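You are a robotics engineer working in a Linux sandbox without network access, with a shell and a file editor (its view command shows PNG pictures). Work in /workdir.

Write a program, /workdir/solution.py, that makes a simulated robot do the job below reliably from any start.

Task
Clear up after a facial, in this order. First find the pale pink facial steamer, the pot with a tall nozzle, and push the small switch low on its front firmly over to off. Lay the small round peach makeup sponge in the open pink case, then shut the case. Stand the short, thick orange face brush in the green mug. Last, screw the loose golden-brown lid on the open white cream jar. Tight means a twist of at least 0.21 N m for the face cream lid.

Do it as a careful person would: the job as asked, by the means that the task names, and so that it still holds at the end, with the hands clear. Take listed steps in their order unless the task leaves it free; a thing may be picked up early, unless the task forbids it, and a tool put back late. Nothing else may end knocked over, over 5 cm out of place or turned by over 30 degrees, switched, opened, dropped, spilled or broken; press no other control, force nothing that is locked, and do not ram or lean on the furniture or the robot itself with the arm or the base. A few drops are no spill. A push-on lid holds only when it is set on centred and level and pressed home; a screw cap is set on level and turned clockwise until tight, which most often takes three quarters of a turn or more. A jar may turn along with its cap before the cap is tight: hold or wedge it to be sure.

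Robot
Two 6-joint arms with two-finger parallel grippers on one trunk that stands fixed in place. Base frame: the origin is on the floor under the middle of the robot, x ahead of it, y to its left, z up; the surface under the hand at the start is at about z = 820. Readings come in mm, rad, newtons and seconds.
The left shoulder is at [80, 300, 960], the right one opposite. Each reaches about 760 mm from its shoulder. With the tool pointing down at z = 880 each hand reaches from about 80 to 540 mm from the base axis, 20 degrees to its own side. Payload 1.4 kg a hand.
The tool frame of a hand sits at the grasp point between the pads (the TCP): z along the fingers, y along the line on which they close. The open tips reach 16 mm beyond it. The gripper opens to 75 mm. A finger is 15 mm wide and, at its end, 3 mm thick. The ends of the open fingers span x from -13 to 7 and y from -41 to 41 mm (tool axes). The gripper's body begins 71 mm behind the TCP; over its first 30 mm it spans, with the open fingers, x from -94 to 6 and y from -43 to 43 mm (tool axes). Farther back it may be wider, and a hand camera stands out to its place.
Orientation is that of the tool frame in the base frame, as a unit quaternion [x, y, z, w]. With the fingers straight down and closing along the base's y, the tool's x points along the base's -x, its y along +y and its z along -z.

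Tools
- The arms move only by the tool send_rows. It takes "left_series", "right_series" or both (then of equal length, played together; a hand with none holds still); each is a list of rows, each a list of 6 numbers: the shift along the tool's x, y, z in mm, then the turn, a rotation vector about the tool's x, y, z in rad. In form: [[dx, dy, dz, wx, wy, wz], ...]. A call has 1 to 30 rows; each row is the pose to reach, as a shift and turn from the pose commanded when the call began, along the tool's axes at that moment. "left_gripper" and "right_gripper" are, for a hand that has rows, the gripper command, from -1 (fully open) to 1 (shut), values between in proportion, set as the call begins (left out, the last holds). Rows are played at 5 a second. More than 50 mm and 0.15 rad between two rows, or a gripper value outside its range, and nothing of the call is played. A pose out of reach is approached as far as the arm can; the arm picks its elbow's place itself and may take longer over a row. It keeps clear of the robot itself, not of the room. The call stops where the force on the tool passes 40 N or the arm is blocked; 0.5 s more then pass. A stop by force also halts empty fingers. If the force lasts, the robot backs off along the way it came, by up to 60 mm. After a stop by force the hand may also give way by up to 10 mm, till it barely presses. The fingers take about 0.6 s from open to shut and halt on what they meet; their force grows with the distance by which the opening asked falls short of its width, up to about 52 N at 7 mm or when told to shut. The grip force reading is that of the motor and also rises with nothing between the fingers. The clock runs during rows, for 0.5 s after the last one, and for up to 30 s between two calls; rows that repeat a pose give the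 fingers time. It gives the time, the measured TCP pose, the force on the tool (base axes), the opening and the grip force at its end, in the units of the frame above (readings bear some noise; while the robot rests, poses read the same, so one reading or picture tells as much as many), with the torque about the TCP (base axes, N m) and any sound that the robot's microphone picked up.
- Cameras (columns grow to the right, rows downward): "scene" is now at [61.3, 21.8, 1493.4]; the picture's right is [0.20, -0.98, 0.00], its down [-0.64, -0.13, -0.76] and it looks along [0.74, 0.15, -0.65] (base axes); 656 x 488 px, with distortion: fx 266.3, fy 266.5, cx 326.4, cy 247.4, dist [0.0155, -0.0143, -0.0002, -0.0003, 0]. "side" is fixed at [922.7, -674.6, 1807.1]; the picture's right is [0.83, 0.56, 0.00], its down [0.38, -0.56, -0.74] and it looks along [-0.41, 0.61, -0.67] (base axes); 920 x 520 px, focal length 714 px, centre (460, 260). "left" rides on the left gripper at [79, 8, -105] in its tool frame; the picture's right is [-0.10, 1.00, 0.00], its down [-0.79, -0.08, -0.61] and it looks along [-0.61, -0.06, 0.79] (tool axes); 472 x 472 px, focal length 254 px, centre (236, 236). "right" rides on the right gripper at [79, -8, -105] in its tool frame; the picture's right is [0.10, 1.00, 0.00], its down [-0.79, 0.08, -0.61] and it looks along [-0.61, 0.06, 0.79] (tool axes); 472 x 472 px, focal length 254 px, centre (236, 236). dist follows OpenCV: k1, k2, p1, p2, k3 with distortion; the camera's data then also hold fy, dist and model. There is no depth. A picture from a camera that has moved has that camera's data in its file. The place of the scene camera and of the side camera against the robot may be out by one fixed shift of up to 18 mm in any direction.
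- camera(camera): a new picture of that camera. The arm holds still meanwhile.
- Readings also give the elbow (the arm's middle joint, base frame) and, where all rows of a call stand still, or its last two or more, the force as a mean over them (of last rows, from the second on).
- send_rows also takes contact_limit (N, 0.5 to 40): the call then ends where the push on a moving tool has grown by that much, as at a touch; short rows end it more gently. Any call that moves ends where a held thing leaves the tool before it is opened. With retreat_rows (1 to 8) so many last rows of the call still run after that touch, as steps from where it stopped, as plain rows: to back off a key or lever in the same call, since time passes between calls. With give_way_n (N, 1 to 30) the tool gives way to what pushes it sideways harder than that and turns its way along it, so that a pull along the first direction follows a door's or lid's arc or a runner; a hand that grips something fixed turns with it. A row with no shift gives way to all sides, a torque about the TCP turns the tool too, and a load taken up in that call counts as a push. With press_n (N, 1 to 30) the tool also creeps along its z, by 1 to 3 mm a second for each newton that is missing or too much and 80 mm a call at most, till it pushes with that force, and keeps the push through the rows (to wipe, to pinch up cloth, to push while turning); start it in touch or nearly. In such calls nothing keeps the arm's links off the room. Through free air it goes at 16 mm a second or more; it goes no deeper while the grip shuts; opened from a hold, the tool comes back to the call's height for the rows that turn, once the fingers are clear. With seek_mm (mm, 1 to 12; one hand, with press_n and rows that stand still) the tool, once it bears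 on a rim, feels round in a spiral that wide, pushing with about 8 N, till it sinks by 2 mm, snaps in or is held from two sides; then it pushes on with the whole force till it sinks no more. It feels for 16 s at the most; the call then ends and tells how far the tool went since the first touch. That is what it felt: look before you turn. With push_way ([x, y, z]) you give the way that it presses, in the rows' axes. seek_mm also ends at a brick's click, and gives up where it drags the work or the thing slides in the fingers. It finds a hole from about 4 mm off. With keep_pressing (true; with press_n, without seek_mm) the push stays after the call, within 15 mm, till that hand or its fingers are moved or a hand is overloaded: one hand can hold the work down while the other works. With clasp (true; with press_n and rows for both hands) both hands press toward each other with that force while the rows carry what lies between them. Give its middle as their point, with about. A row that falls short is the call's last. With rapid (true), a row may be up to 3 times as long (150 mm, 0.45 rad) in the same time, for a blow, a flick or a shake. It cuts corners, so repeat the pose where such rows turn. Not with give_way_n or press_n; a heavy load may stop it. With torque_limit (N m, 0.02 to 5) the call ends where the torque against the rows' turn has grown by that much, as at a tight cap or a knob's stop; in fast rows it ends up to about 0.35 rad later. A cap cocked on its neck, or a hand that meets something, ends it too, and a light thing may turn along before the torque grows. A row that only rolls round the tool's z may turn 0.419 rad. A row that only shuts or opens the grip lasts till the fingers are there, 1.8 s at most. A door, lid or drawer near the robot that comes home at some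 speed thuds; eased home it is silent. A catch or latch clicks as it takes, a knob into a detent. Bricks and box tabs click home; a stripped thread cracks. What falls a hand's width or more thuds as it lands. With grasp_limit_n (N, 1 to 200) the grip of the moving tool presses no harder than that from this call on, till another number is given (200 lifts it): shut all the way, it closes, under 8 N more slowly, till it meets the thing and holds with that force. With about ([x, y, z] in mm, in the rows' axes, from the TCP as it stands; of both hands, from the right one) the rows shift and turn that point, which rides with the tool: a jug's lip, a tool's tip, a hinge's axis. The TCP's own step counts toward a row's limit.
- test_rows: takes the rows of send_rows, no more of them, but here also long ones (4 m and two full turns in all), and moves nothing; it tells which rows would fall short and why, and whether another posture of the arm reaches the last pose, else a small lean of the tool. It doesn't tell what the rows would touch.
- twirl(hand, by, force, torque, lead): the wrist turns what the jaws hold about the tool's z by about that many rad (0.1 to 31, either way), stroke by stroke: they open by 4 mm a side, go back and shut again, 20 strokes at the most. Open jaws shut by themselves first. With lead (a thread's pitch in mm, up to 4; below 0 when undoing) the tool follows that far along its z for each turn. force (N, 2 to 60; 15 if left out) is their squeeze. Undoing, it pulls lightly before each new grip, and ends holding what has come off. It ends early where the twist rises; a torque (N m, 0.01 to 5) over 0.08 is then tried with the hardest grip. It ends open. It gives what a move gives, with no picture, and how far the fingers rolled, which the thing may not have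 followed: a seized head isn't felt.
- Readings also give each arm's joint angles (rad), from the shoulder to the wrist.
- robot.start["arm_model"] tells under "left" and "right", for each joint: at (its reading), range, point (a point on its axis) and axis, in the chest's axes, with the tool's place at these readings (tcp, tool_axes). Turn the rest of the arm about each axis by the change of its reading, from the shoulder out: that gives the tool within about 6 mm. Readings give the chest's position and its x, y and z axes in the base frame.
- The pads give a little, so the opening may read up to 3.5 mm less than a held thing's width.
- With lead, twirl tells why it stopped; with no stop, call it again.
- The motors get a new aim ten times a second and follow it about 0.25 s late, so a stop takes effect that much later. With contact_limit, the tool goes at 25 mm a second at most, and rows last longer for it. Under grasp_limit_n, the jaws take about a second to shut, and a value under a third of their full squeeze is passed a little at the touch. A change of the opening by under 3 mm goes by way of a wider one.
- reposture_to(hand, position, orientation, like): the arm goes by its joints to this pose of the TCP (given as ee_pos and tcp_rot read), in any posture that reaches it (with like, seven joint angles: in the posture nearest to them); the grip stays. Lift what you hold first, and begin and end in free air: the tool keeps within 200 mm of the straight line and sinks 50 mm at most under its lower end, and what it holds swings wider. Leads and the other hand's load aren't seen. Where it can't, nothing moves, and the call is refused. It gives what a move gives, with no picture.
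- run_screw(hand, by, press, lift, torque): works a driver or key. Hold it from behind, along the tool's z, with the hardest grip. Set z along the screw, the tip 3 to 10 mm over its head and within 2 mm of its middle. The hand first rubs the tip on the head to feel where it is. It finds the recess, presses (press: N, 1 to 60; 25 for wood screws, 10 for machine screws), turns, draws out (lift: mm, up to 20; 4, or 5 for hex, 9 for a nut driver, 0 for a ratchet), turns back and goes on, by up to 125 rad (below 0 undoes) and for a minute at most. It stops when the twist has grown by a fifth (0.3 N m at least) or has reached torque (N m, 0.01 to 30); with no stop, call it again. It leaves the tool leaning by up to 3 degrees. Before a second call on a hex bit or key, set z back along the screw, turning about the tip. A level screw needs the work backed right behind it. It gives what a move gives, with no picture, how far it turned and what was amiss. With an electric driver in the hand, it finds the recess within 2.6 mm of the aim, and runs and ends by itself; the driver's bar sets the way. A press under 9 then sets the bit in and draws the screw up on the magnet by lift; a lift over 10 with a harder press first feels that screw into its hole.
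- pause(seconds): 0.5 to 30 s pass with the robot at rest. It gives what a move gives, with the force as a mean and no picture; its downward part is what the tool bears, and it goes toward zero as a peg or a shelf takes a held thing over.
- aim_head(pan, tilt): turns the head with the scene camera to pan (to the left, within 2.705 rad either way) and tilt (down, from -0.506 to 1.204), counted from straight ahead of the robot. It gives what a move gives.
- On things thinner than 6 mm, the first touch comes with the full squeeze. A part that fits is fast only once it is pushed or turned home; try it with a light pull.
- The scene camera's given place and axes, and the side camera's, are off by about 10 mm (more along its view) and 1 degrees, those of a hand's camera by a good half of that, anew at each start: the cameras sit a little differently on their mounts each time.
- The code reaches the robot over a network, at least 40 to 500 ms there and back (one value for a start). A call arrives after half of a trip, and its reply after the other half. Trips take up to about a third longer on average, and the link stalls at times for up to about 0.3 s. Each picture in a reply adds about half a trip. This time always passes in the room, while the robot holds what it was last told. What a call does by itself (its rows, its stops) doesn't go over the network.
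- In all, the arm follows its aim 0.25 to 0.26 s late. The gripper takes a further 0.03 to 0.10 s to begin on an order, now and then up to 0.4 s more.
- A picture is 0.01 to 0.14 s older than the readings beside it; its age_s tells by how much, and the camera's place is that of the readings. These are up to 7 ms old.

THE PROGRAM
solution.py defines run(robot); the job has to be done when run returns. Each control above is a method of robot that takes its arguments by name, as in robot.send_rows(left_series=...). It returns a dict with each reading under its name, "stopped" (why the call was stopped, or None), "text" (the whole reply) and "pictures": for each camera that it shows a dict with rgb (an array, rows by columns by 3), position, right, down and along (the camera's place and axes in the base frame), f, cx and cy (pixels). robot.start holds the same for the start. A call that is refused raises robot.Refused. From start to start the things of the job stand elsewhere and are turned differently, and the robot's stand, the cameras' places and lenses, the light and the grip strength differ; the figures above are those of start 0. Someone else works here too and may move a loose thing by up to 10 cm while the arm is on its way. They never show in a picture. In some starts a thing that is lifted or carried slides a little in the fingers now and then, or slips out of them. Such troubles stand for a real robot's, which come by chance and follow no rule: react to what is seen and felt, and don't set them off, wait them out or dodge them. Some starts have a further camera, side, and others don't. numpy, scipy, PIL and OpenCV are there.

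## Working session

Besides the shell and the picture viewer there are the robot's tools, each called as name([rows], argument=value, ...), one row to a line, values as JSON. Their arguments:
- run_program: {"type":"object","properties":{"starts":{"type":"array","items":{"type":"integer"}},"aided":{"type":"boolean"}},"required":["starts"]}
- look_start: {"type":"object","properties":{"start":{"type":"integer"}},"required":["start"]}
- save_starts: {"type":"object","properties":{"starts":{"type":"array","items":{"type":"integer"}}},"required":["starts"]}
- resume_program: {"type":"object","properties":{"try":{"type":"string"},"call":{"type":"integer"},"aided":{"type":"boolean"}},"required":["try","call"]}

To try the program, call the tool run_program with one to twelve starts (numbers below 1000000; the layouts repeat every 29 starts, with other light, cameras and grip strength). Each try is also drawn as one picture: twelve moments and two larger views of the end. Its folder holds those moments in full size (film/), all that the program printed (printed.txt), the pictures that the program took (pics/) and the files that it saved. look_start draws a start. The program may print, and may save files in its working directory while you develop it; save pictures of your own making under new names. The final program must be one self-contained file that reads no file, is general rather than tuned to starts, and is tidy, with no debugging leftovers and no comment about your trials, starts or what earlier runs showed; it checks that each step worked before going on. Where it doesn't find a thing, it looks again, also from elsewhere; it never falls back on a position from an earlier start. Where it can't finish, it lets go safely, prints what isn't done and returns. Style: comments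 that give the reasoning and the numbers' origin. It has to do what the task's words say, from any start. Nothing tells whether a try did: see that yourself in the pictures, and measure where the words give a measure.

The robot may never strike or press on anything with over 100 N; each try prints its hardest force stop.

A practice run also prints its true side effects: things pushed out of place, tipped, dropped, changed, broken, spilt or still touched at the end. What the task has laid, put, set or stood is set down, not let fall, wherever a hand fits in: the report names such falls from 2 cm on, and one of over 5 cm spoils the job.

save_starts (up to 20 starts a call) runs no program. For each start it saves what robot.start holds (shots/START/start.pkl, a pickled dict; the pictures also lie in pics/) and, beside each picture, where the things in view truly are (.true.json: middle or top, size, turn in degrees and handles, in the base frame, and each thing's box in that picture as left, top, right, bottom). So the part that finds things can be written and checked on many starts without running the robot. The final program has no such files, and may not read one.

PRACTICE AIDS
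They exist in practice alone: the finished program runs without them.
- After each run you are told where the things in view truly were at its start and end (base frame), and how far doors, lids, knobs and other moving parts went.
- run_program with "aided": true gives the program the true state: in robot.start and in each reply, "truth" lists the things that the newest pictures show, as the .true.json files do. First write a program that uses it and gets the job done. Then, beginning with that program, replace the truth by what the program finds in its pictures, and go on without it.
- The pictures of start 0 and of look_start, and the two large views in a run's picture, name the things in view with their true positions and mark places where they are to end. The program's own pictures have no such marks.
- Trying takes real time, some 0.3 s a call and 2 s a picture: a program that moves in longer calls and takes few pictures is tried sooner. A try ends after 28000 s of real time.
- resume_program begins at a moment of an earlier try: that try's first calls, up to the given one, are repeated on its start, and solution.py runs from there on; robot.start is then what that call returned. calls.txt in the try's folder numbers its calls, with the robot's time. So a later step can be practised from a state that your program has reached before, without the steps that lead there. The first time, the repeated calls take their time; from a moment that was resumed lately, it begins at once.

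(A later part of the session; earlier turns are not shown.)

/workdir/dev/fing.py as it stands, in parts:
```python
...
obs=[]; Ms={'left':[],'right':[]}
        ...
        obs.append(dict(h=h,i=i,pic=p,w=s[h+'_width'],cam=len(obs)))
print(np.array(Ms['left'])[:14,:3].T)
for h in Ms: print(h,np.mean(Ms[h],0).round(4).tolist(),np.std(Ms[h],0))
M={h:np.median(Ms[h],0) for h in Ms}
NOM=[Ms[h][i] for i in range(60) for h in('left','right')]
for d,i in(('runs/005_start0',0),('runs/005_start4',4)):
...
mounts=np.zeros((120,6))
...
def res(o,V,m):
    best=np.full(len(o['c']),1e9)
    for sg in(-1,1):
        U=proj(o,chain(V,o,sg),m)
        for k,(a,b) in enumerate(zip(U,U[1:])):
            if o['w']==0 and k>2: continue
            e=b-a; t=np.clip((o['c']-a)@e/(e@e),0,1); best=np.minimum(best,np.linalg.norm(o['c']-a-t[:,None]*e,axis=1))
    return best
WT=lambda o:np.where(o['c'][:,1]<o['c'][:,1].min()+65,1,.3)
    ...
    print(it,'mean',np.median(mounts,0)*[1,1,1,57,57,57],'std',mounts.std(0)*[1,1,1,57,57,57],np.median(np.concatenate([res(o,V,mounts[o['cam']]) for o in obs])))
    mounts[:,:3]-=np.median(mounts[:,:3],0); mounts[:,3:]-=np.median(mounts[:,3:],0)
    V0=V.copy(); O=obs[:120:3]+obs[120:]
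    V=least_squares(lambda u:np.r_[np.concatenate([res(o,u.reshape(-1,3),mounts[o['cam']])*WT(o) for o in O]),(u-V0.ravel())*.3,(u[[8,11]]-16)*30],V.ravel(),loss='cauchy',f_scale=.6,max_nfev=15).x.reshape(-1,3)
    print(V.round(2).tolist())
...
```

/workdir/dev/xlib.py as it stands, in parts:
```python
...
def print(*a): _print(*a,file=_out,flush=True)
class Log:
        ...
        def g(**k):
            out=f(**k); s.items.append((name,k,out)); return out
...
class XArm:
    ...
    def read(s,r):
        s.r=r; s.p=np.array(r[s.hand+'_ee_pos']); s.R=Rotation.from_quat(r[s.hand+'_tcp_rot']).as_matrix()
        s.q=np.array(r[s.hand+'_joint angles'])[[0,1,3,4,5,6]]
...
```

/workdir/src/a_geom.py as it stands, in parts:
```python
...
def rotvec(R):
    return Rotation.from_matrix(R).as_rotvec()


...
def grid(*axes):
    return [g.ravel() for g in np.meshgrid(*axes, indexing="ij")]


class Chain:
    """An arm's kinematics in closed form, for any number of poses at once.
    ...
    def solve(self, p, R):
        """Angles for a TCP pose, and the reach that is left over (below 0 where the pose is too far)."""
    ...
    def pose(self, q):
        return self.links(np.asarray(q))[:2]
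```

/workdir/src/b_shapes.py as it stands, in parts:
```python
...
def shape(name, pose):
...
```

View /workdir/v/a.png

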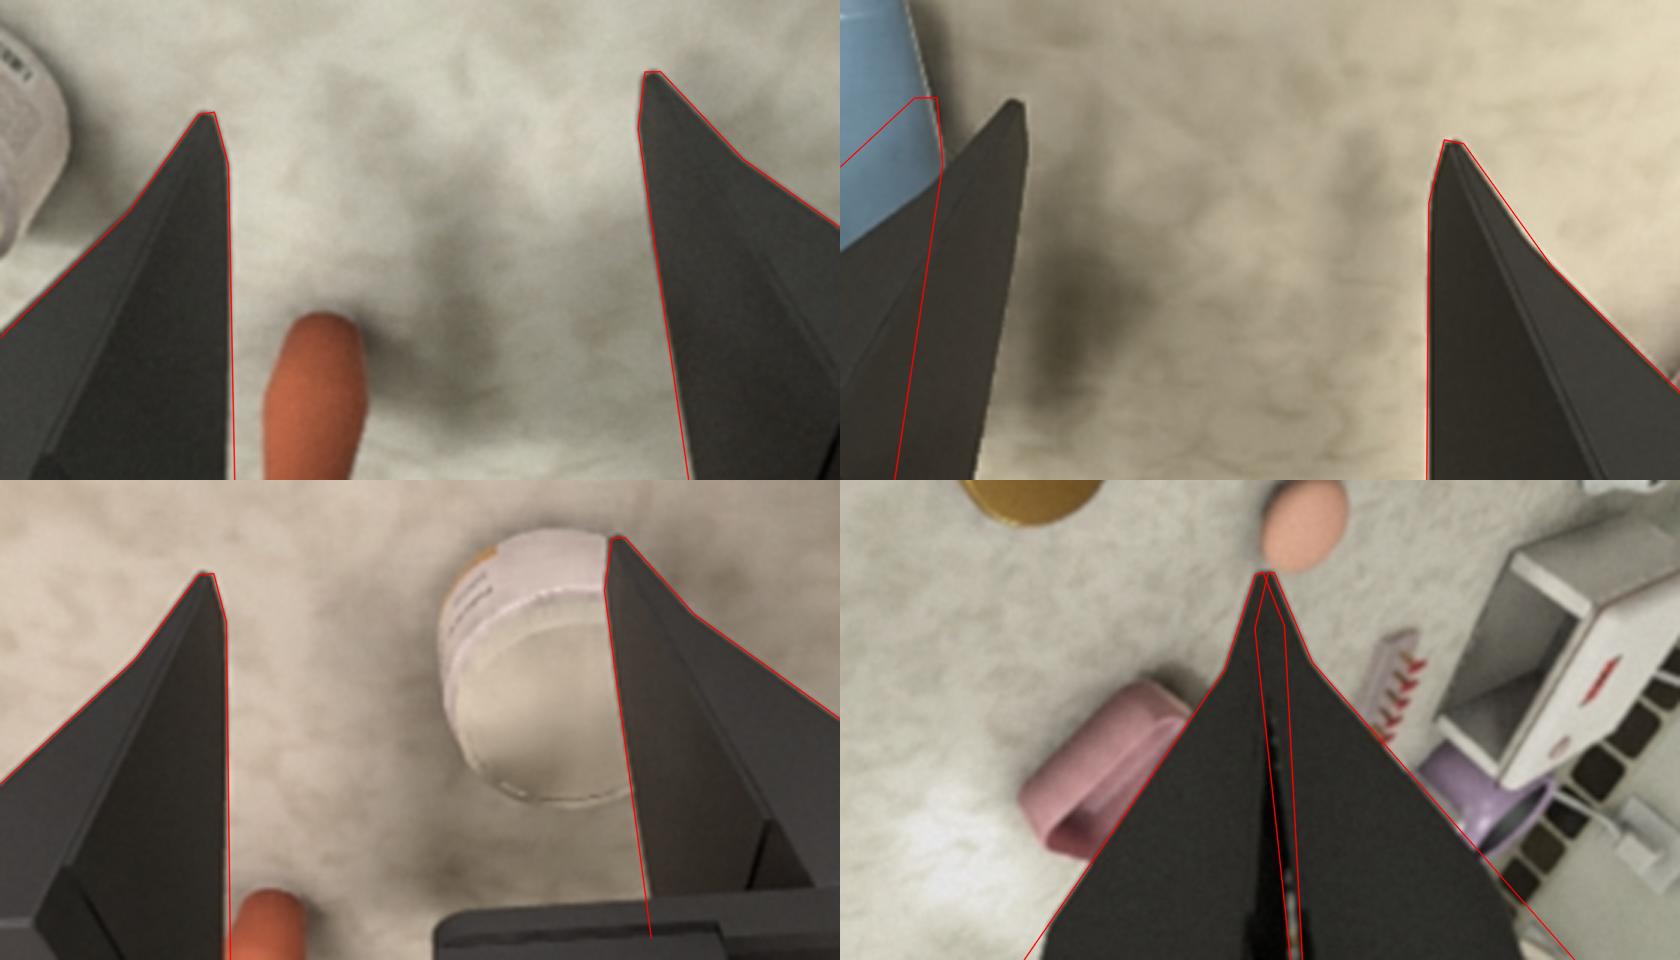

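```bash
cd /workdir && cat > dev/t3.py <<'E'
import pickle,numpy as np
exec(open('src/a_geom.py').read())
np.set_printoptions(suppress=True,precision=2,linewidth=200)
for d in('runs/005_start0','runs/005_start4'):
    L=pickle.load(open(d+'/log.pkl','rb')); last=L[0][2]; st=last; n={'left':0,'right':0}
    ch={h:Chain(st['arm_model'][h],np.array(st['chest position'])) for h in n}
    for nm,k,r in L:
        if 'left_ee_pos' in r: last=r
        for h,p in r.get('pictures',{}).items():
            if h not in n or n[h]>6: continue
            n[h]+=1
            R=Rotation.from_quat(last[h+'_tcp_rot']).as_matrix(); C=np.array([p['right'],p['down'],p['along']]).T
            q=ch[h].solve(np.array(last[h+'_ee_pos']),R)[0]; qr=np.array(last[h+'_joint angles'])[[0,1,3,4,5,6]]
            print(h,R.T@(p['position']-np.array(last[h+'_ee_pos'])),np.degrees(rotvec(R.T@C)),np.degrees(q*[1,1,1,1,1,1]-qr*[1,-1,-1,1,1,1]),np.degrees(q),np.degrees(qr))
E
python3 dev/t3.py
```

```text
right [  79.     -7.94 -105.14] [-30.63 -27.72  81.15] [ -0.05  90.02 172.81 -76.2  -90.87   0.39] [ -0.22  63.21  79.53 -16.33  -0.46   0.22] [-0.17 26.81 93.28 59.87 90.41 -0.17]
left [  79.75    6.24 -104.3 ] [-28.47 -31.46  91.86] [ -0.38  89.97 172.65 -76.15 -89.95   0.04] [ -0.21  63.27  79.43 -16.27  -0.34  -0.25] [ 0.17 26.7  93.22 59.87 89.61 -0.29]
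left [  77.81    6.69 -104.15] [-28.42 -31.48  91.85] [-66.64  90.04 190.79 -76.26 -89.87   0.14] [-33.35  85.34  88.52 -37.35  15.21 -49.88] [ 33.29   4.7  102.27  38.9  105.08 -50.02]
left [  80.62    7.42 -103.96] [-28.57 -31.45  91.86] [-24.35  90.01  85.27 -76.29 -90.14  -0.06] [-12.15  57.3   35.77  -4.79 -10.21  62.97] [12.2  32.72 49.5  71.51 79.93 63.03]
left [  80.56    8.49 -104.13] [-28.47 -31.37  91.73] [ -0.62  89.98 200.61 -76.16 -90.07  -0.09] [ -0.33  91.7   93.41 -36.17 -13.06  91.41] [  0.29  -1.72 107.2   39.99  77.01  91.5 ]
left [  78.18    6.97 -104.01] [-28.43 -31.36  91.77] [-16.19  90.04 191.04 -76.22 -90.06   0.04] [ -8.11  98.35  88.65 -18.63  -7.04 -54.27] [  8.08  -8.31 102.39  57.58  83.02 -54.32]
left [  79.03    6.06 -104.78] [-28.45 -31.44  91.75] [-45.03  89.98 124.8  -76.24 -89.99  -0.03] [-22.52  69.18  55.48  -4.21   8.79   2.66] [22.52 20.8  69.33 72.02 98.78  2.69]
left [  78.07    6.55 -104.33] [-28.55 -31.21  91.8 ] [-37.32  89.98 124.72 -76.17 -90.1   -0.03] [-18.64  68.78  55.4   -8.85   4.89 -47.76] [ 18.68  21.2   69.33  67.32  95.   -47.73]
right [  78.78   -7.59 -105.08] [-30.6  -27.71  81.13] [   0.02   89.97  191.82  -76.25  -63.79 -155.97] [ 26.61  93.75  89.03 -21.13  13.1  -77.99] [ 26.59  -3.78 102.79  55.12  76.89  77.98]
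right [  79.02   -7.98 -104.79] [-30.54 -27.7   81.18] [ -0.01  90.03  84.06 -76.26 -79.85 -45.81] [ 47.31  57.26  35.19 -10.95   5.07 -22.89] [47.33 32.77 48.87 65.32 84.91 22.92]
right [  79.67   -8.05 -105.07] [-30.61 -27.7   81.04] [  -0.03   89.99  206.82  -76.25 -122.64  130.13] [ 52.   103.11  96.53 -19.36 -16.36  65.04] [ 52.02 -13.12 110.29  56.89 106.28 -65.09]
right [  79.22   -8.69 -105.41] [-30.51 -27.72  81.1 ] [ -0.1   90.13 123.38 -76.32 -81.38 127.02] [39.32 65.21 54.86 -9.11  4.33 63.54] [ 39.42  24.92  68.53  67.21  85.71 -63.48]
right [  78.92   -7.36 -104.73] [-30.57 -27.81  81.18] [ -0.03  90.05 114.63 -76.25 -66.19 -89.72] [ 16.24  60.03  50.4  -15.23  11.91 -44.8 ] [16.27 30.02 64.23 61.02 78.09 44.92]
right [  79.59   -8.12 -105.27] [-30.55 -27.72  81.06] [  -0.06   90.    131.66  -76.22 -116.05  155.57] [ 47.15  65.47  58.95  -7.23 -13.03  77.76] [ 47.21  24.52  72.71  68.98 103.02 -77.81]
right [  78.97   -7.6  -105.1 ] [-30.56 -27.66  80.97] [ -0.04  89.98 173.1  -76.31 -90.64   0.5 ] [  0.24  63.28  79.71 -16.32  -0.34   0.22] [ 0.29 26.7  93.39 59.99 90.3  -0.29]
left [  77.78    7.59 -104.52] [-28.37 -31.27  91.63] [ -0.59  90.07 172.83 -76.34 -89.95  -0.1 ] [ -0.3   63.26  79.61 -16.46  -0.46  -0.27] [ 0.29 26.81 93.22 59.87 89.5  -0.17]
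left [  78.68    7.06 -103.76] [-28.47 -31.19  91.8 ] [-18.57  90.2  192.8  -76.35 -90.     0.  ] [ -9.28 104.98  89.61 -10.23   0.7   58.73] [  9.28 -14.78 103.19  66.12  90.7   58.73]
left [  78.44    7.14 -103.22] [-28.29 -31.51  91.83] [-30.35  90.11 210.59 -76.18 -90.    -0.08] [-15.16 101.    98.46 -31.49   1.21  32.12] [ 15.18 -10.89 112.13  44.69  91.21  32.2 ]
left [  77.75    6.86 -104.16] [-28.53 -31.42  91.66] [-29.24  90.12 117.28 -76.37 -90.01  -0.04] [-14.63  66.23  51.91  -3.14 -10.02  39.84] [14.61 23.89 65.37 73.22 79.98 39.88]
left [  78.77    7.74 -102.82] [-28.42 -31.22  91.81] [-34.24  90.06 207.44 -76.35 -89.92   0.13] [-17.17 103.98  96.91 -15.28  -4.21  58.34] [ 17.07 -13.92 110.52  61.08  85.71  58.21]
left [  78.77    9.29 -103.6 ] [-28.36 -31.14  91.77] [-32.74  90.14 177.77 -76.32 -90.13  -0.07] [-16.35  95.07  82.09 -15.42   6.47 -29.35] [ 16.39  -4.93  95.68  60.91  96.6  -29.28]
left [  79.73    8.56 -103.38] [-28.56 -31.39  91.63] [-34.47  89.92 143.94 -76.19 -89.95  -0.  ] [-17.28  74.74  65.04 -10.19   0.75 -91.28] [ 17.19  15.18  78.9   66.    90.7  -91.27]
right [  79.12   -8.12 -104.92] [-30.64 -27.72  81.05] [ -0.01  90.09 127.13 -76.28 -98.61 156.8 ] [ 35.69  68.37  56.71 -11.07  -4.3   78.42] [ 35.7   21.72  70.42  65.2   94.31 -78.38]
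right [  79.43   -7.64 -105.41] [-30.56 -27.68  80.97] [  -0.01   90.05  140.08  -76.28  -87.6  -127.66] [ 36.32  71.55  63.19  -7.59   1.21 -63.83] [36.33 18.51 76.89 68.7  88.81 63.83]
right [  78.31   -8.03 -104.97] [-30.6  -27.57  81.09] [ -0.07  90.13 133.29 -76.42 -84.54 105.43] [ 40.95  65.72  59.9  -32.65   2.78  52.71] [ 41.02  24.41  73.4   43.77  87.32 -52.71]
right [  78.83   -8.02 -104.99] [-30.74 -27.74  80.99] [   0.1    89.98   63.53  -76.31 -108.26  134.74] [58.19 43.29 24.91 -8.99 -9.13 67.36] [ 58.1   46.7   38.62  67.32  99.12 -67.38]
right [  78.45   -8.17 -104.98] [-30.52 -27.59  81.1 ] [ -0.01  90.13 111.74 -76.45 -89.13 108.4 ] [ 41.88  62.05  49.11 -23.97   0.48  54.2 ] [ 41.88  28.07  62.62  52.48  89.61 -54.2 ]
right [  79.2    -7.99 -104.16] [-30.76 -27.56  81.02] [   0.     90.01  160.36  -76.37 -112.66  159.92] [ 44.81  73.51  73.38 -34.26 -11.36  79.93] [ 44.81  16.5   86.97  42.11 101.3  -79.98]
```

```bash
cd /workdir && cat > dev/t3.py <<'E'
import pickle,numpy as np
exec(open('src/a_geom.py').read())
np.set_printoptions(suppress=True,precision=2,linewidth=200)
for d in('runs/005_start0','runs/005_start4'):
    L=pickle.load(open(d+'/log.pkl','rb')); last=L[0][2]; st=last; D={'left':[],'right':[]}
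    ch={h:Chain(st['arm_model'][h],np.array(st['chest position'])) for h in D}
    for nm,k,r in L:
        if 'left_ee_pos' in r: last=r
        for h,p in r.get('pictures',{}).items():
            if h not in D: continue
            m=st['arm_model'][h]; real=[0,1,3,4,5,6]
            q0=ch[h].solve(np.array(m['tcp'])+st['chest position'],Rotation.from_matrix(np.array(m['tool_axes']).T).as_matrix())[0]
            ax=np.array(m['axis'])[real]; sign=np.sign([ax[0,2],-1,1,1,ax[4,0],ax[5,2]]); 
            qr=np.array(last[h+'_joint angles'])[real]; sign[2]=-1*0+1
            pj,Rj=ch[h].pose(q0+sign*(qr-np.array(m['at'])[real]))
            R=Rotation.from_quat(last[h+'_tcp_rot']).as_matrix(); C=np.array([p['right'],p['down'],p['along']]).T
            D[h].append(np.r_[np.array(last[h+'_ee_pos'])-pj,np.degrees(rotvec(R@Rj.T)),Rj.T@(p['position']-pj),np.degrees(rotvec(Rj.T@C)),R.T@(p['position']-np.array(last[h+'_ee_pos']))])
    for h in D: print(h,np.mean(D[h],0),'\n  sd',np.std(D[h],0))
print(np.array(D['left'])[:12])
E
python3 dev/t3.py
```

```text
left [   0.03   -0.07    0.13   -0.      0.     -0.01   79.43    6.96 -104.27  -28.43  -31.39   91.8    79.44    7.   -104.16] 
  sd [0.26 0.28 0.24 0.06 0.07 0.06 1.09 0.72 0.3  0.09 0.08 0.06 1.03 0.71 0.3 ]
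right [   0.06   -0.15    0.16   -0.01   -0.03   -0.     79.35   -7.97 -105.17  -30.56  -27.73   81.11   79.18   -7.87 -105.05] 
  sd [0.22 0.28 0.33 0.06 0.05 0.05 0.53 0.41 0.31 0.07 0.05 0.03 0.43 0.37 0.2 ]
left [  -0.31    0.06   -0.19   -0.01    0.02   -0.     78.81    7.72 -103.59  -28.44  -31.32   91.71   78.63    7.57 -103.64] 
  sd [0.23 0.23 0.29 0.06 0.08 0.06 0.43 0.62 0.45 0.07 0.11 0.06 0.52 0.77 0.44]
right [  -0.14   -0.06    0.01    0.03   -0.03    0.     78.99   -7.69 -104.91  -30.61  -27.69   81.04   78.9    -7.74 -104.88] 
  sd [0.21 0.31 0.36 0.04 0.07 0.05 0.49 0.56 0.4  0.08 0.08 0.08 0.35 0.51 0.29]
[[  -0.28    0.14   -0.18    0.04   -0.02   -0.12   78.07    7.81 -104.32  -28.39  -31.29   91.75   77.78    7.59 -104.52]
 [  -0.38    0.05    0.07   -0.02   -0.13   -0.     78.96    7.52 -103.88  -28.43  -31.32   91.75   78.68    7.06 -103.76]
 [  -0.61    0.35   -0.09    0.06    0.04   -0.05   78.79    7.66 -103.58  -28.27  -31.48   91.91   78.44    7.14 -103.22]
 [  -0.54    0.04   -0.54    0.01    0.04   -0.06   78.19    7.29 -103.87  -28.5   -31.38   91.72   77.75    6.86 -104.16]
 [  -0.17   -0.24   -0.44    0.02   -0.01    0.06   79.2     7.74 -102.38  -28.47  -31.23   91.77   78.77    7.74 -102.82]
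 [  -0.37   -0.04   -0.16   -0.09   -0.01   -0.09   79.2     9.19 -103.49  -28.37  -31.29   91.76   78.77    9.29 -103.6 ]
 [   0.11   -0.57   -0.06    0.05    0.03   -0.08   79.19    9.02 -103.24  -28.5   -31.44   91.7    79.73    8.56 -103.38]
 [  -0.05   -0.09    0.33   -0.15   -0.18   -0.05   78.26    7.47 -104.06  -28.4   -31.43   91.63   78.      7.22 -103.96]
 [  -0.53    0.38    0.03   -0.03    0.04   -0.01   78.4     7.54 -104.23  -28.44  -31.34   91.7    78.26    6.92 -104.04]
 [  -0.72   -0.03   -0.92   -0.02    0.24   -0.06   78.96    8.47 -103.22  -28.28  -31.53   91.69   78.78    8.99 -103.86]
 [  -0.43    0.09   -0.48    0.02    0.03   -0.     79.48    8.27 -103.49  -28.43  -31.45   91.71   79.52    8.82 -103.64]
 [  -0.08   -0.19   -0.28   -0.01    0.02   -0.02   78.48    7.43 -103.61  -28.42  -31.33   91.67   78.33    7.47 -103.83]]
```

```bash
cd /workdir && python3 - <<'E'
s=open('dev/fing.py').read()
s=s.replace("print(np.array(Ms['left'])[:14,:3].T)\n","")
s=s.replace("NOM=[Ms[h][i] for i in range(60) for h in('left','right')]","NOM=[np.r_[79,8*sg,-105,M[h][3:]] for i in range(60) for h,sg in(('left',1),('right',-1))]")
s=s.replace("mounts[:,:3]-=np.median(mounts[:,:3],0); mounts[:,3:]-=np.median(mounts[:,3:],0)","""q=np.array([np.mean(res(o,V,mounts[o['cam']])[WT(o)==1]<1.2) for o in obs[:120]]); good=(q>.8)&(abs(mounts[:,:3]).max(1)<17)
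    print(good.sum(),good[::2].sum(),'mean',mounts[good].mean(0)*[1,1,1,57,57,57],'sd',mounts[good].std(0)*[1,1,1,57,57,57])
    V-=mounts[good].mean(0)[:3]*[1,0,0]; mounts-=mounts[good].mean(0)""")
s=s.replace("O=obs[:120:3]+obs[120:]","O=[o for o in obs if good[o['cam']]]")
s=s.replace("(u-V0.ravel())*.3,(u[[8,11]]-16)*30]","(u-V0.ravel())*.3,np.repeat(np.r_[u[[8,11,14]]-16,u[[10,13]],u[6]-u[9]],300)*.5]")
s=s.replace("obs[5],","obs[7],")
open('dev/fing.py','w').write(s)
E
time python3 dev/fing.py | tail -24 | head -9
```

```text
43 41 mean [ 0.01 -1.65  0.58 -0.12  0.08 -0.59] sd [4.35 2.99 6.34 0.32 0.23 0.56]
[[1.76, 34.77, -65.61], [-3.13, 12.91, -0.04], [4.74, 3.56, 16.15], [4.79, -0.2, 16.19], [-6.96, 0.14, 16.39], [-70.76, 10.99, -3.54]]
4 mean [-1.21 -0.28  1.43  0.01  0.11 -0.1 ] std [6.12 4.08 7.77 0.58 0.46 0.72] 0.6700194225898496
45 43 mean [-0.43 -1.64  0.58 -0.09  0.11 -0.66] sd [4.36 2.97 6.15 0.3  0.22 0.57]
[[1.41, 35.09, -65.53], [-1.69, 12.12, -1.7], [4.96, 3.42, 16.16], [5.0, -0.1, 16.17], [-7.36, 0.36, 16.34], [-70.23, 9.71, -10.1]]
5 mean [-1.   -0.48  1.17 -0.01  0.14 -0.08] std [6.09 4.05 7.57 0.44 0.32 0.63] 0.5566777488268713
46 44 mean [-0.25 -1.49  0.41 -0.04  0.14 -0.57] sd [4.37 3.1  6.04 0.28 0.23 0.48]
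[[1.19, 35.3, -65.48], [-2.01, 12.28, -1.48], [4.82, 3.48, 16.17], [4.85, -0.17, 16.17], [-7.15, 0.25, 16.38], [-70.31, 10.17, -8.16]]
[[ -6.59  -9.7    7.12  -2.01   0.07  -0.73]
real	0m43.365s
user	0m47.196s
sys	0m0.348s
```

View /workdir/v/a.png

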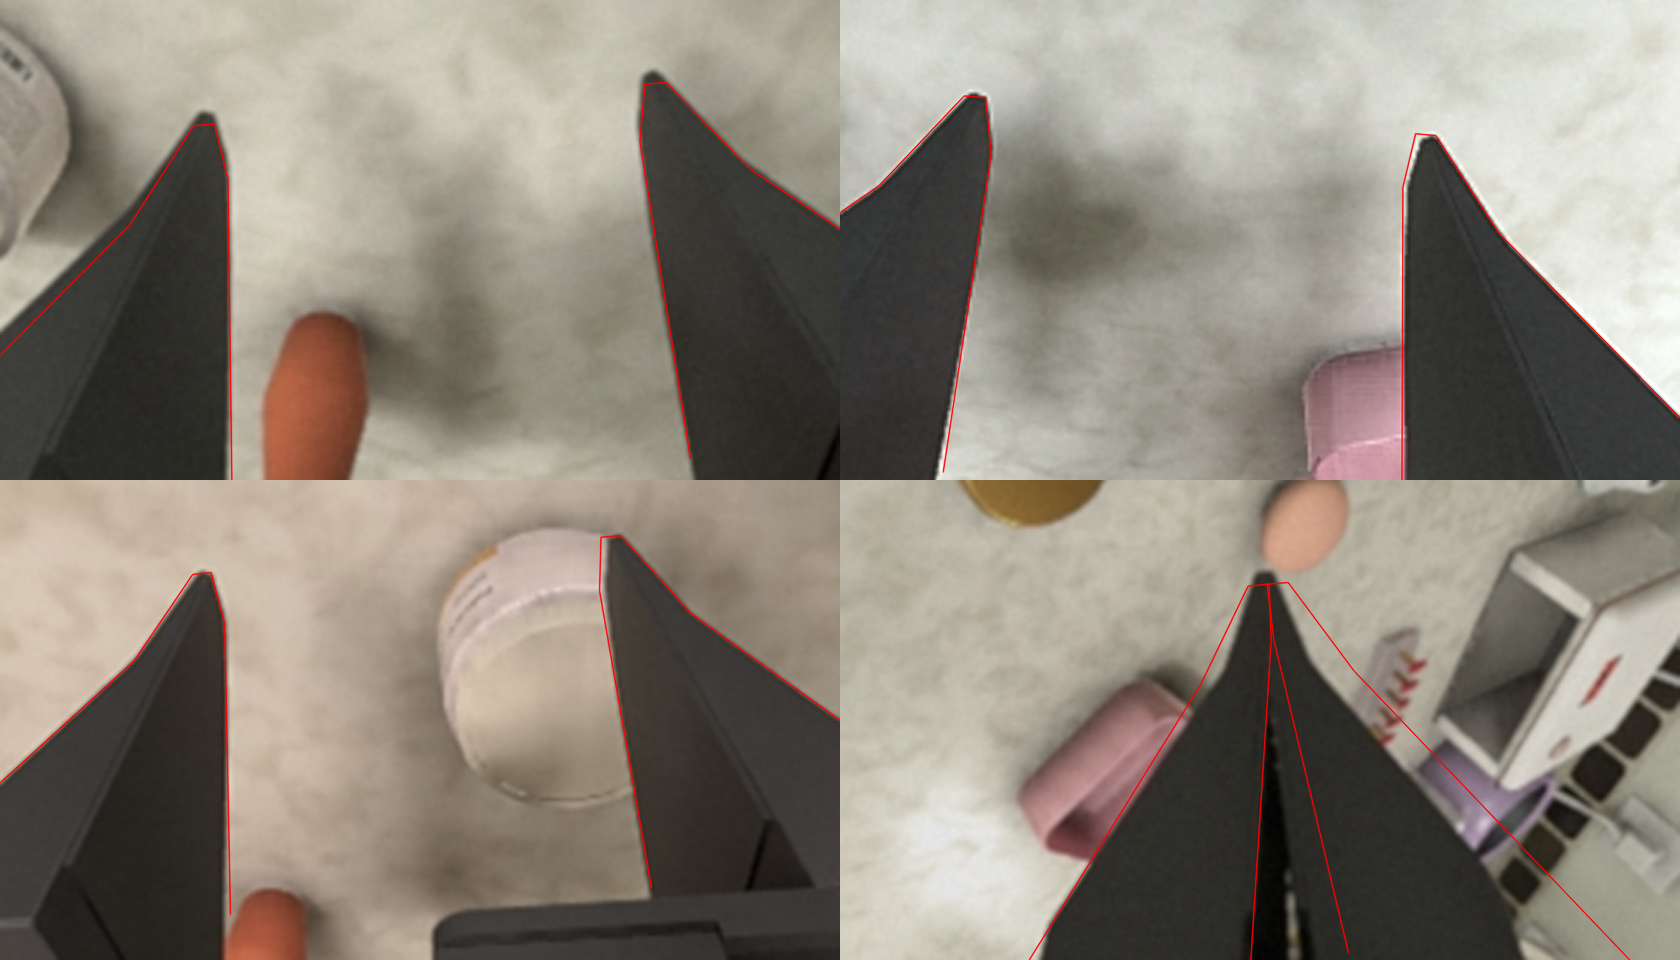

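```bash
cd /workdir && cat > src/c_view.py <<'E'
# ---------------------------------------------------------------------------------------------------- pictures

# Colours relative to the counter's, on the plane of log(R/G) and log(G/B), where shade makes no difference:
# hue and its tolerance in degrees, least and greatest saturation, least brightness.
COLOURS = {
    "sponge": (20, 22, 0.11, 0.55, 0.35), "brush": (26, 19, 0.36, 9, 0.2), "lid": (68, 26, 0.24, 9, 0.1),
    "mug": (163, 32, 0.13, 9, 0.15), "case": (-20, 24, 0.11, 1.2, 0.2), "steamer": (12, 32, 0.07, 0.7, 0.3),
    "switch": (16, 22, 0.22, 0.8, 0.2), "jar": (0, 999, -1, 0.13, 0.5),
}


def ramp(value, width):
    """A soft step from 0 to 1."""
    return np.clip(0.5 + value / width, 0, 1)


def blur(image, sigma):
    return cv2.GaussianBlur(image, (0, 0), sigma)


def sample(image, pixels):
    pixels = np.asarray(pixels, np.float32)
    flat = pixels.reshape(len(pixels), -1, 2)
    values = cv2.remap(image, flat[..., 0], flat[..., 1], cv2.INTER_LINEAR, borderMode=cv2.BORDER_REPLICATE)
    return values.reshape(pixels.shape[:-1] + image.shape[2:])


def paint(image, polygon, value=1):
    cv2.fillPoly(image, [np.round(np.clip(polygon, -9e3, 9e3) * 8).astype(np.int32)], value, shift=3)


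def grown(mask, pixels):
    return cv2.dilate(mask, cv2.getStructuringElement(cv2.MORPH_ELLIPSE, (2 * pixels + 1,) * 2))


def summit(before, at, after):
    """Where between three samples a peak really lies."""
    return np.clip(0.5 * (before - after) / np.minimum(before - 2 * at + after, -1e-9), -0.5, 0.5)


def camera_pose(picture):
    axes = np.array([picture["right"], picture["down"], picture["along"]]).T
    return np.array(picture["position"], float), Rotation.from_matrix(axes).as_matrix()


class View:
    """A picture with its lens.  `eye` is the camera's place and axes, `blind` marks the robot's own gripper."""

    def __init__(self, picture):
        self.rgb = picture["rgb"].astype(np.float32)
        self.size = np.array(self.rgb.shape[1::-1])
        self.focal = np.array([picture["f"], picture.get("fy", picture["f"])])
        self.centre = np.array([picture["cx"], picture["cy"]]) - 0.5  # counted from the first pixel's middle
        self.distortion = np.array(picture.get("dist", np.zeros(5)), float)
        self.eye = camera_pose(picture)
        self.blind = np.zeros(self.rgb.shape[:2], np.uint8)

    def project(self, points, eye=None):
        position, axes = eye or self.eye
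        local = (np.asarray(points, float) - position) @ axes
        flat = local[..., :2] / np.maximum(local[..., 2:], 5.0)
        r2 = np.minimum((flat * flat).sum(-1, keepdims=True), 2.5)  # the lens formula holds only inside the picture
        return flat * (1 + r2 * (self.distortion[0] + r2 * self.distortion[1])) * self.focal + self.centre

    def cast(self, pixel, height):
        """The point at a given height that a pixel shows."""
        flat = (np.reshape(pixel, (1, 1, 2)) - self.centre) / self.focal
        ray = self.eye[1] @ np.append(cv2.undistortPoints(flat, np.eye(3), self.distortion), 1)
        return self.eye[0] + ray * (height - self.eye[0][2]) / min(ray[2], -1e-3)

    def shows(self, pixels, hidden):
        within = (pixels > 3).all(-1) & (pixels < self.size - 4).all(-1)
        column, row = np.moveaxis(np.clip(np.round(pixels), 0, self.size - 1).astype(int), -1, 0)
        return within & (hidden[row, column] == 0)

    def balance(self, white=None):
        """Take out the camera's colour cast, by what is seen of the grey counter within the arms' reach."""
        x, y = grid(np.arange(350, 700, 7), np.arange(-250, 520, 7))
        spots = self.project(np.column_stack([x, y, np.full(len(x), TABLE)]))
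        spots = spots[self.shows(spots, self.blind)]
        if white is None:
            seen = sample(self.rgb, spots) if len(spots) > 100 else self.rgb[self.blind == 0]
            white = np.median(seen[seen[:, 1] >= np.percentile(seen[:, 1], 30)], axis=0)
        self.white = white
        level = blur(self.rgb + 4, 0.8) / (white + 4).astype(np.float32)
        red, green, blue = np.moveaxis(level, -1, 0)
        a, b = np.log(red / green), np.log(green / blue)
        self.hue, self.saturation, self.light = np.arctan2(b, a) / DEG, np.hypot(a, b), level.max(-1)
        # Shadows have edges of brightness only, so colour differences are given more weight.
        self.contrast = np.dstack([level.mean(-1), 2.5 * (red - green), 2.5 * (green - blue)])

    def colour(self, name):
        """How well each pixel has a thing's colour, from 0 to 1."""
        hue, spread, low, high, dark = COLOURS[name]
        off = abs((self.hue - hue + 180) % 360 - 180)
        return (ramp(spread - off, 10) * ramp(self.saturation - low, 0.05) * ramp(high - self.saturation, 0.06)
                * ramp(self.light - dark, 0.1)).astype(np.float32)
E
cat > dev/fing2.py <<'E'
import pickle,sys
for f in('a_geom','b_shapes','c_view'): exec(open(f'src/{f}.py').read())
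np.set_printoptions(suppress=True,precision=2,linewidth=200)
from scipy.optimize import least_squares
FINGER=np.array([[5,31,-66],[7,6.6,-12.5],[7,1.5,16],[7,0,16],[-4,0,15],[-41,0,-30],[-80,0,-66]],float)
def finger(width,side): return (FINGER+[0,width/2,0])*[1,side,1]
def tips(view,eye,width):
    light=view.rgb.max(-1); out=[]
    for side in(-1,1):
        px=view.project(finger(width,side),eye); corner=np.round(px[2]).astype(int)-[14,8]
        fine=np.ones((32*4,29*4),np.float32); paint(fine,(px-corner+.5)*4-.5,0)
        T=blur(cv2.resize(fine,(29,32),interpolation=cv2.INTER_AREA),.9)
        x,y=corner-30
        S=cv2.matchTemplate(np.minimum(light[y:y+92,x:x+89],np.percentile(light[y:y+60,x:x+89],50)),T,cv2.TM_CCOEFF_NORMED)
        r,c=np.unravel_index(S[1:-1,1:-1].argmax(),(59,59)); r+=1;c+=1
        out.append(np.r_[px[2]+[c-30+summit(*S[r,c-1:c+2]),r-30+summit(*S[r-1:r+2,c])],S[r,c]])
    return np.array(out)
res={'left':[],'right':[]}
for i in range(60):
    s=pickle.load(open(f'shots/{i}/start.pkl','rb'))
    for h,sg in(('left',1),('right',-1)):
        v=View(s['pictures'][h]); R=Rotation.from_quat(s[h+'_tcp_rot']).as_matrix(); C=R.T@v.eye[1]; p=np.array([79,8*sg,-105.]); m=np.zeros(3)
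        for it in range(2):
            t=tips(v,(p+m,C),75.)
            f=least_squares(lambda m:np.r_[(v.project([finger(75,-1)[2],finger(75,1)[2]],(p+m,C))-t[:,:2]).ravel(),m*.02],m); m=f.x
        res[h].append(np.r_[m,t[:,2],abs(f.fun[:4]).max(),i,v.focal[0]])
for h in res:
    r=np.array(res[h]); g=r[:,3:5].min(1)>.9
    print(h,g.sum(),r[g].mean(0),r[g].std(0)); print(r[~g][:12]); print(r[:6])
E
python3 dev/fing2.py
```

```text
left 59 [ -0.58  -0.78   1.92   0.97   0.96   0.41  29.19 253.8 ] [ 4.19  3.91  5.6   0.02  0.01  0.28 17.29  0.  ]
[[ -0.03  -6.42  -2.08   0.88   0.97   0.48  48.   253.8 ]]
[[ -6.44  -4.21   5.36   0.99   0.97   0.38   0.   253.8 ]
 [  5.33  -5.07  -0.15   0.94   0.91   0.1    1.   253.8 ]
 [  6.21  -4.22   5.74   0.96   0.96   0.35   2.   253.8 ]
 [  0.37  -3.48   4.06   0.99   0.97   0.34   3.   253.8 ]
 [ -0.76  -5.55   4.15   0.99   0.95   0.93   4.   253.8 ]
 [ -3.62  -1.01  -4.62   0.98   0.96   0.35   5.   253.8 ]]
right 38 [  0.55   1.24   2.18   0.95   0.97   0.53  30.79 253.8 ] [ 4.95  4.16  5.85  0.02  0.01  0.34 17.01  0.  ]
[[ -4.22   5.08  12.62   0.88   0.97   0.34   0.   253.8 ]
 [ -0.49   3.02  -8.26   0.89   0.96   1.32   5.   253.8 ]
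 [  2.57  -9.49   1.45   0.84   0.98   6.46   6.   253.8 ]
 [ -3.3   -1.4    3.05   0.89   0.97   0.32   8.   253.8 ]
 [ 15.69 -10.07 -32.1    0.84   0.95   4.43   9.   253.8 ]
 [ 16.66  -7.98 -21.54   0.85   0.96   4.24  12.   253.8 ]
 [  1.5  -13.79 -15.07   0.9    0.97   2.1   14.   253.8 ]
 [-15.26   2.26   8.9    0.88   0.98  12.04  15.   253.8 ]
 [ 13.28 -11.01 -30.11   0.89   0.97   2.77  18.   253.8 ]
 [  2.02   0.75  -6.7    0.89   0.99   0.69  22.   253.8 ]
 [  0.88  -7.63  -3.77   0.89   0.98   1.4   25.   253.8 ]
 [  4.73 -13.83 -18.78   0.87   0.97   2.32  26.   253.8 ]]
[[ -4.22   5.08  12.62   0.88   0.97   0.34   0.   253.8 ]
 [ -6.     1.12  10.6    0.96   0.96   0.94   1.   253.8 ]
 [ -1.53   2.72   6.02   0.97   0.98   1.36   2.   253.8 ]
 [ -4.06   8.15   8.78   0.93   0.97   0.73   3.   253.8 ]
 [ -1.59   8.48  -0.59   0.95   0.94   0.07   4.   253.8 ]
 [ -0.49   3.02  -8.26   0.89   0.96   1.32   5.   253.8 ]]
```

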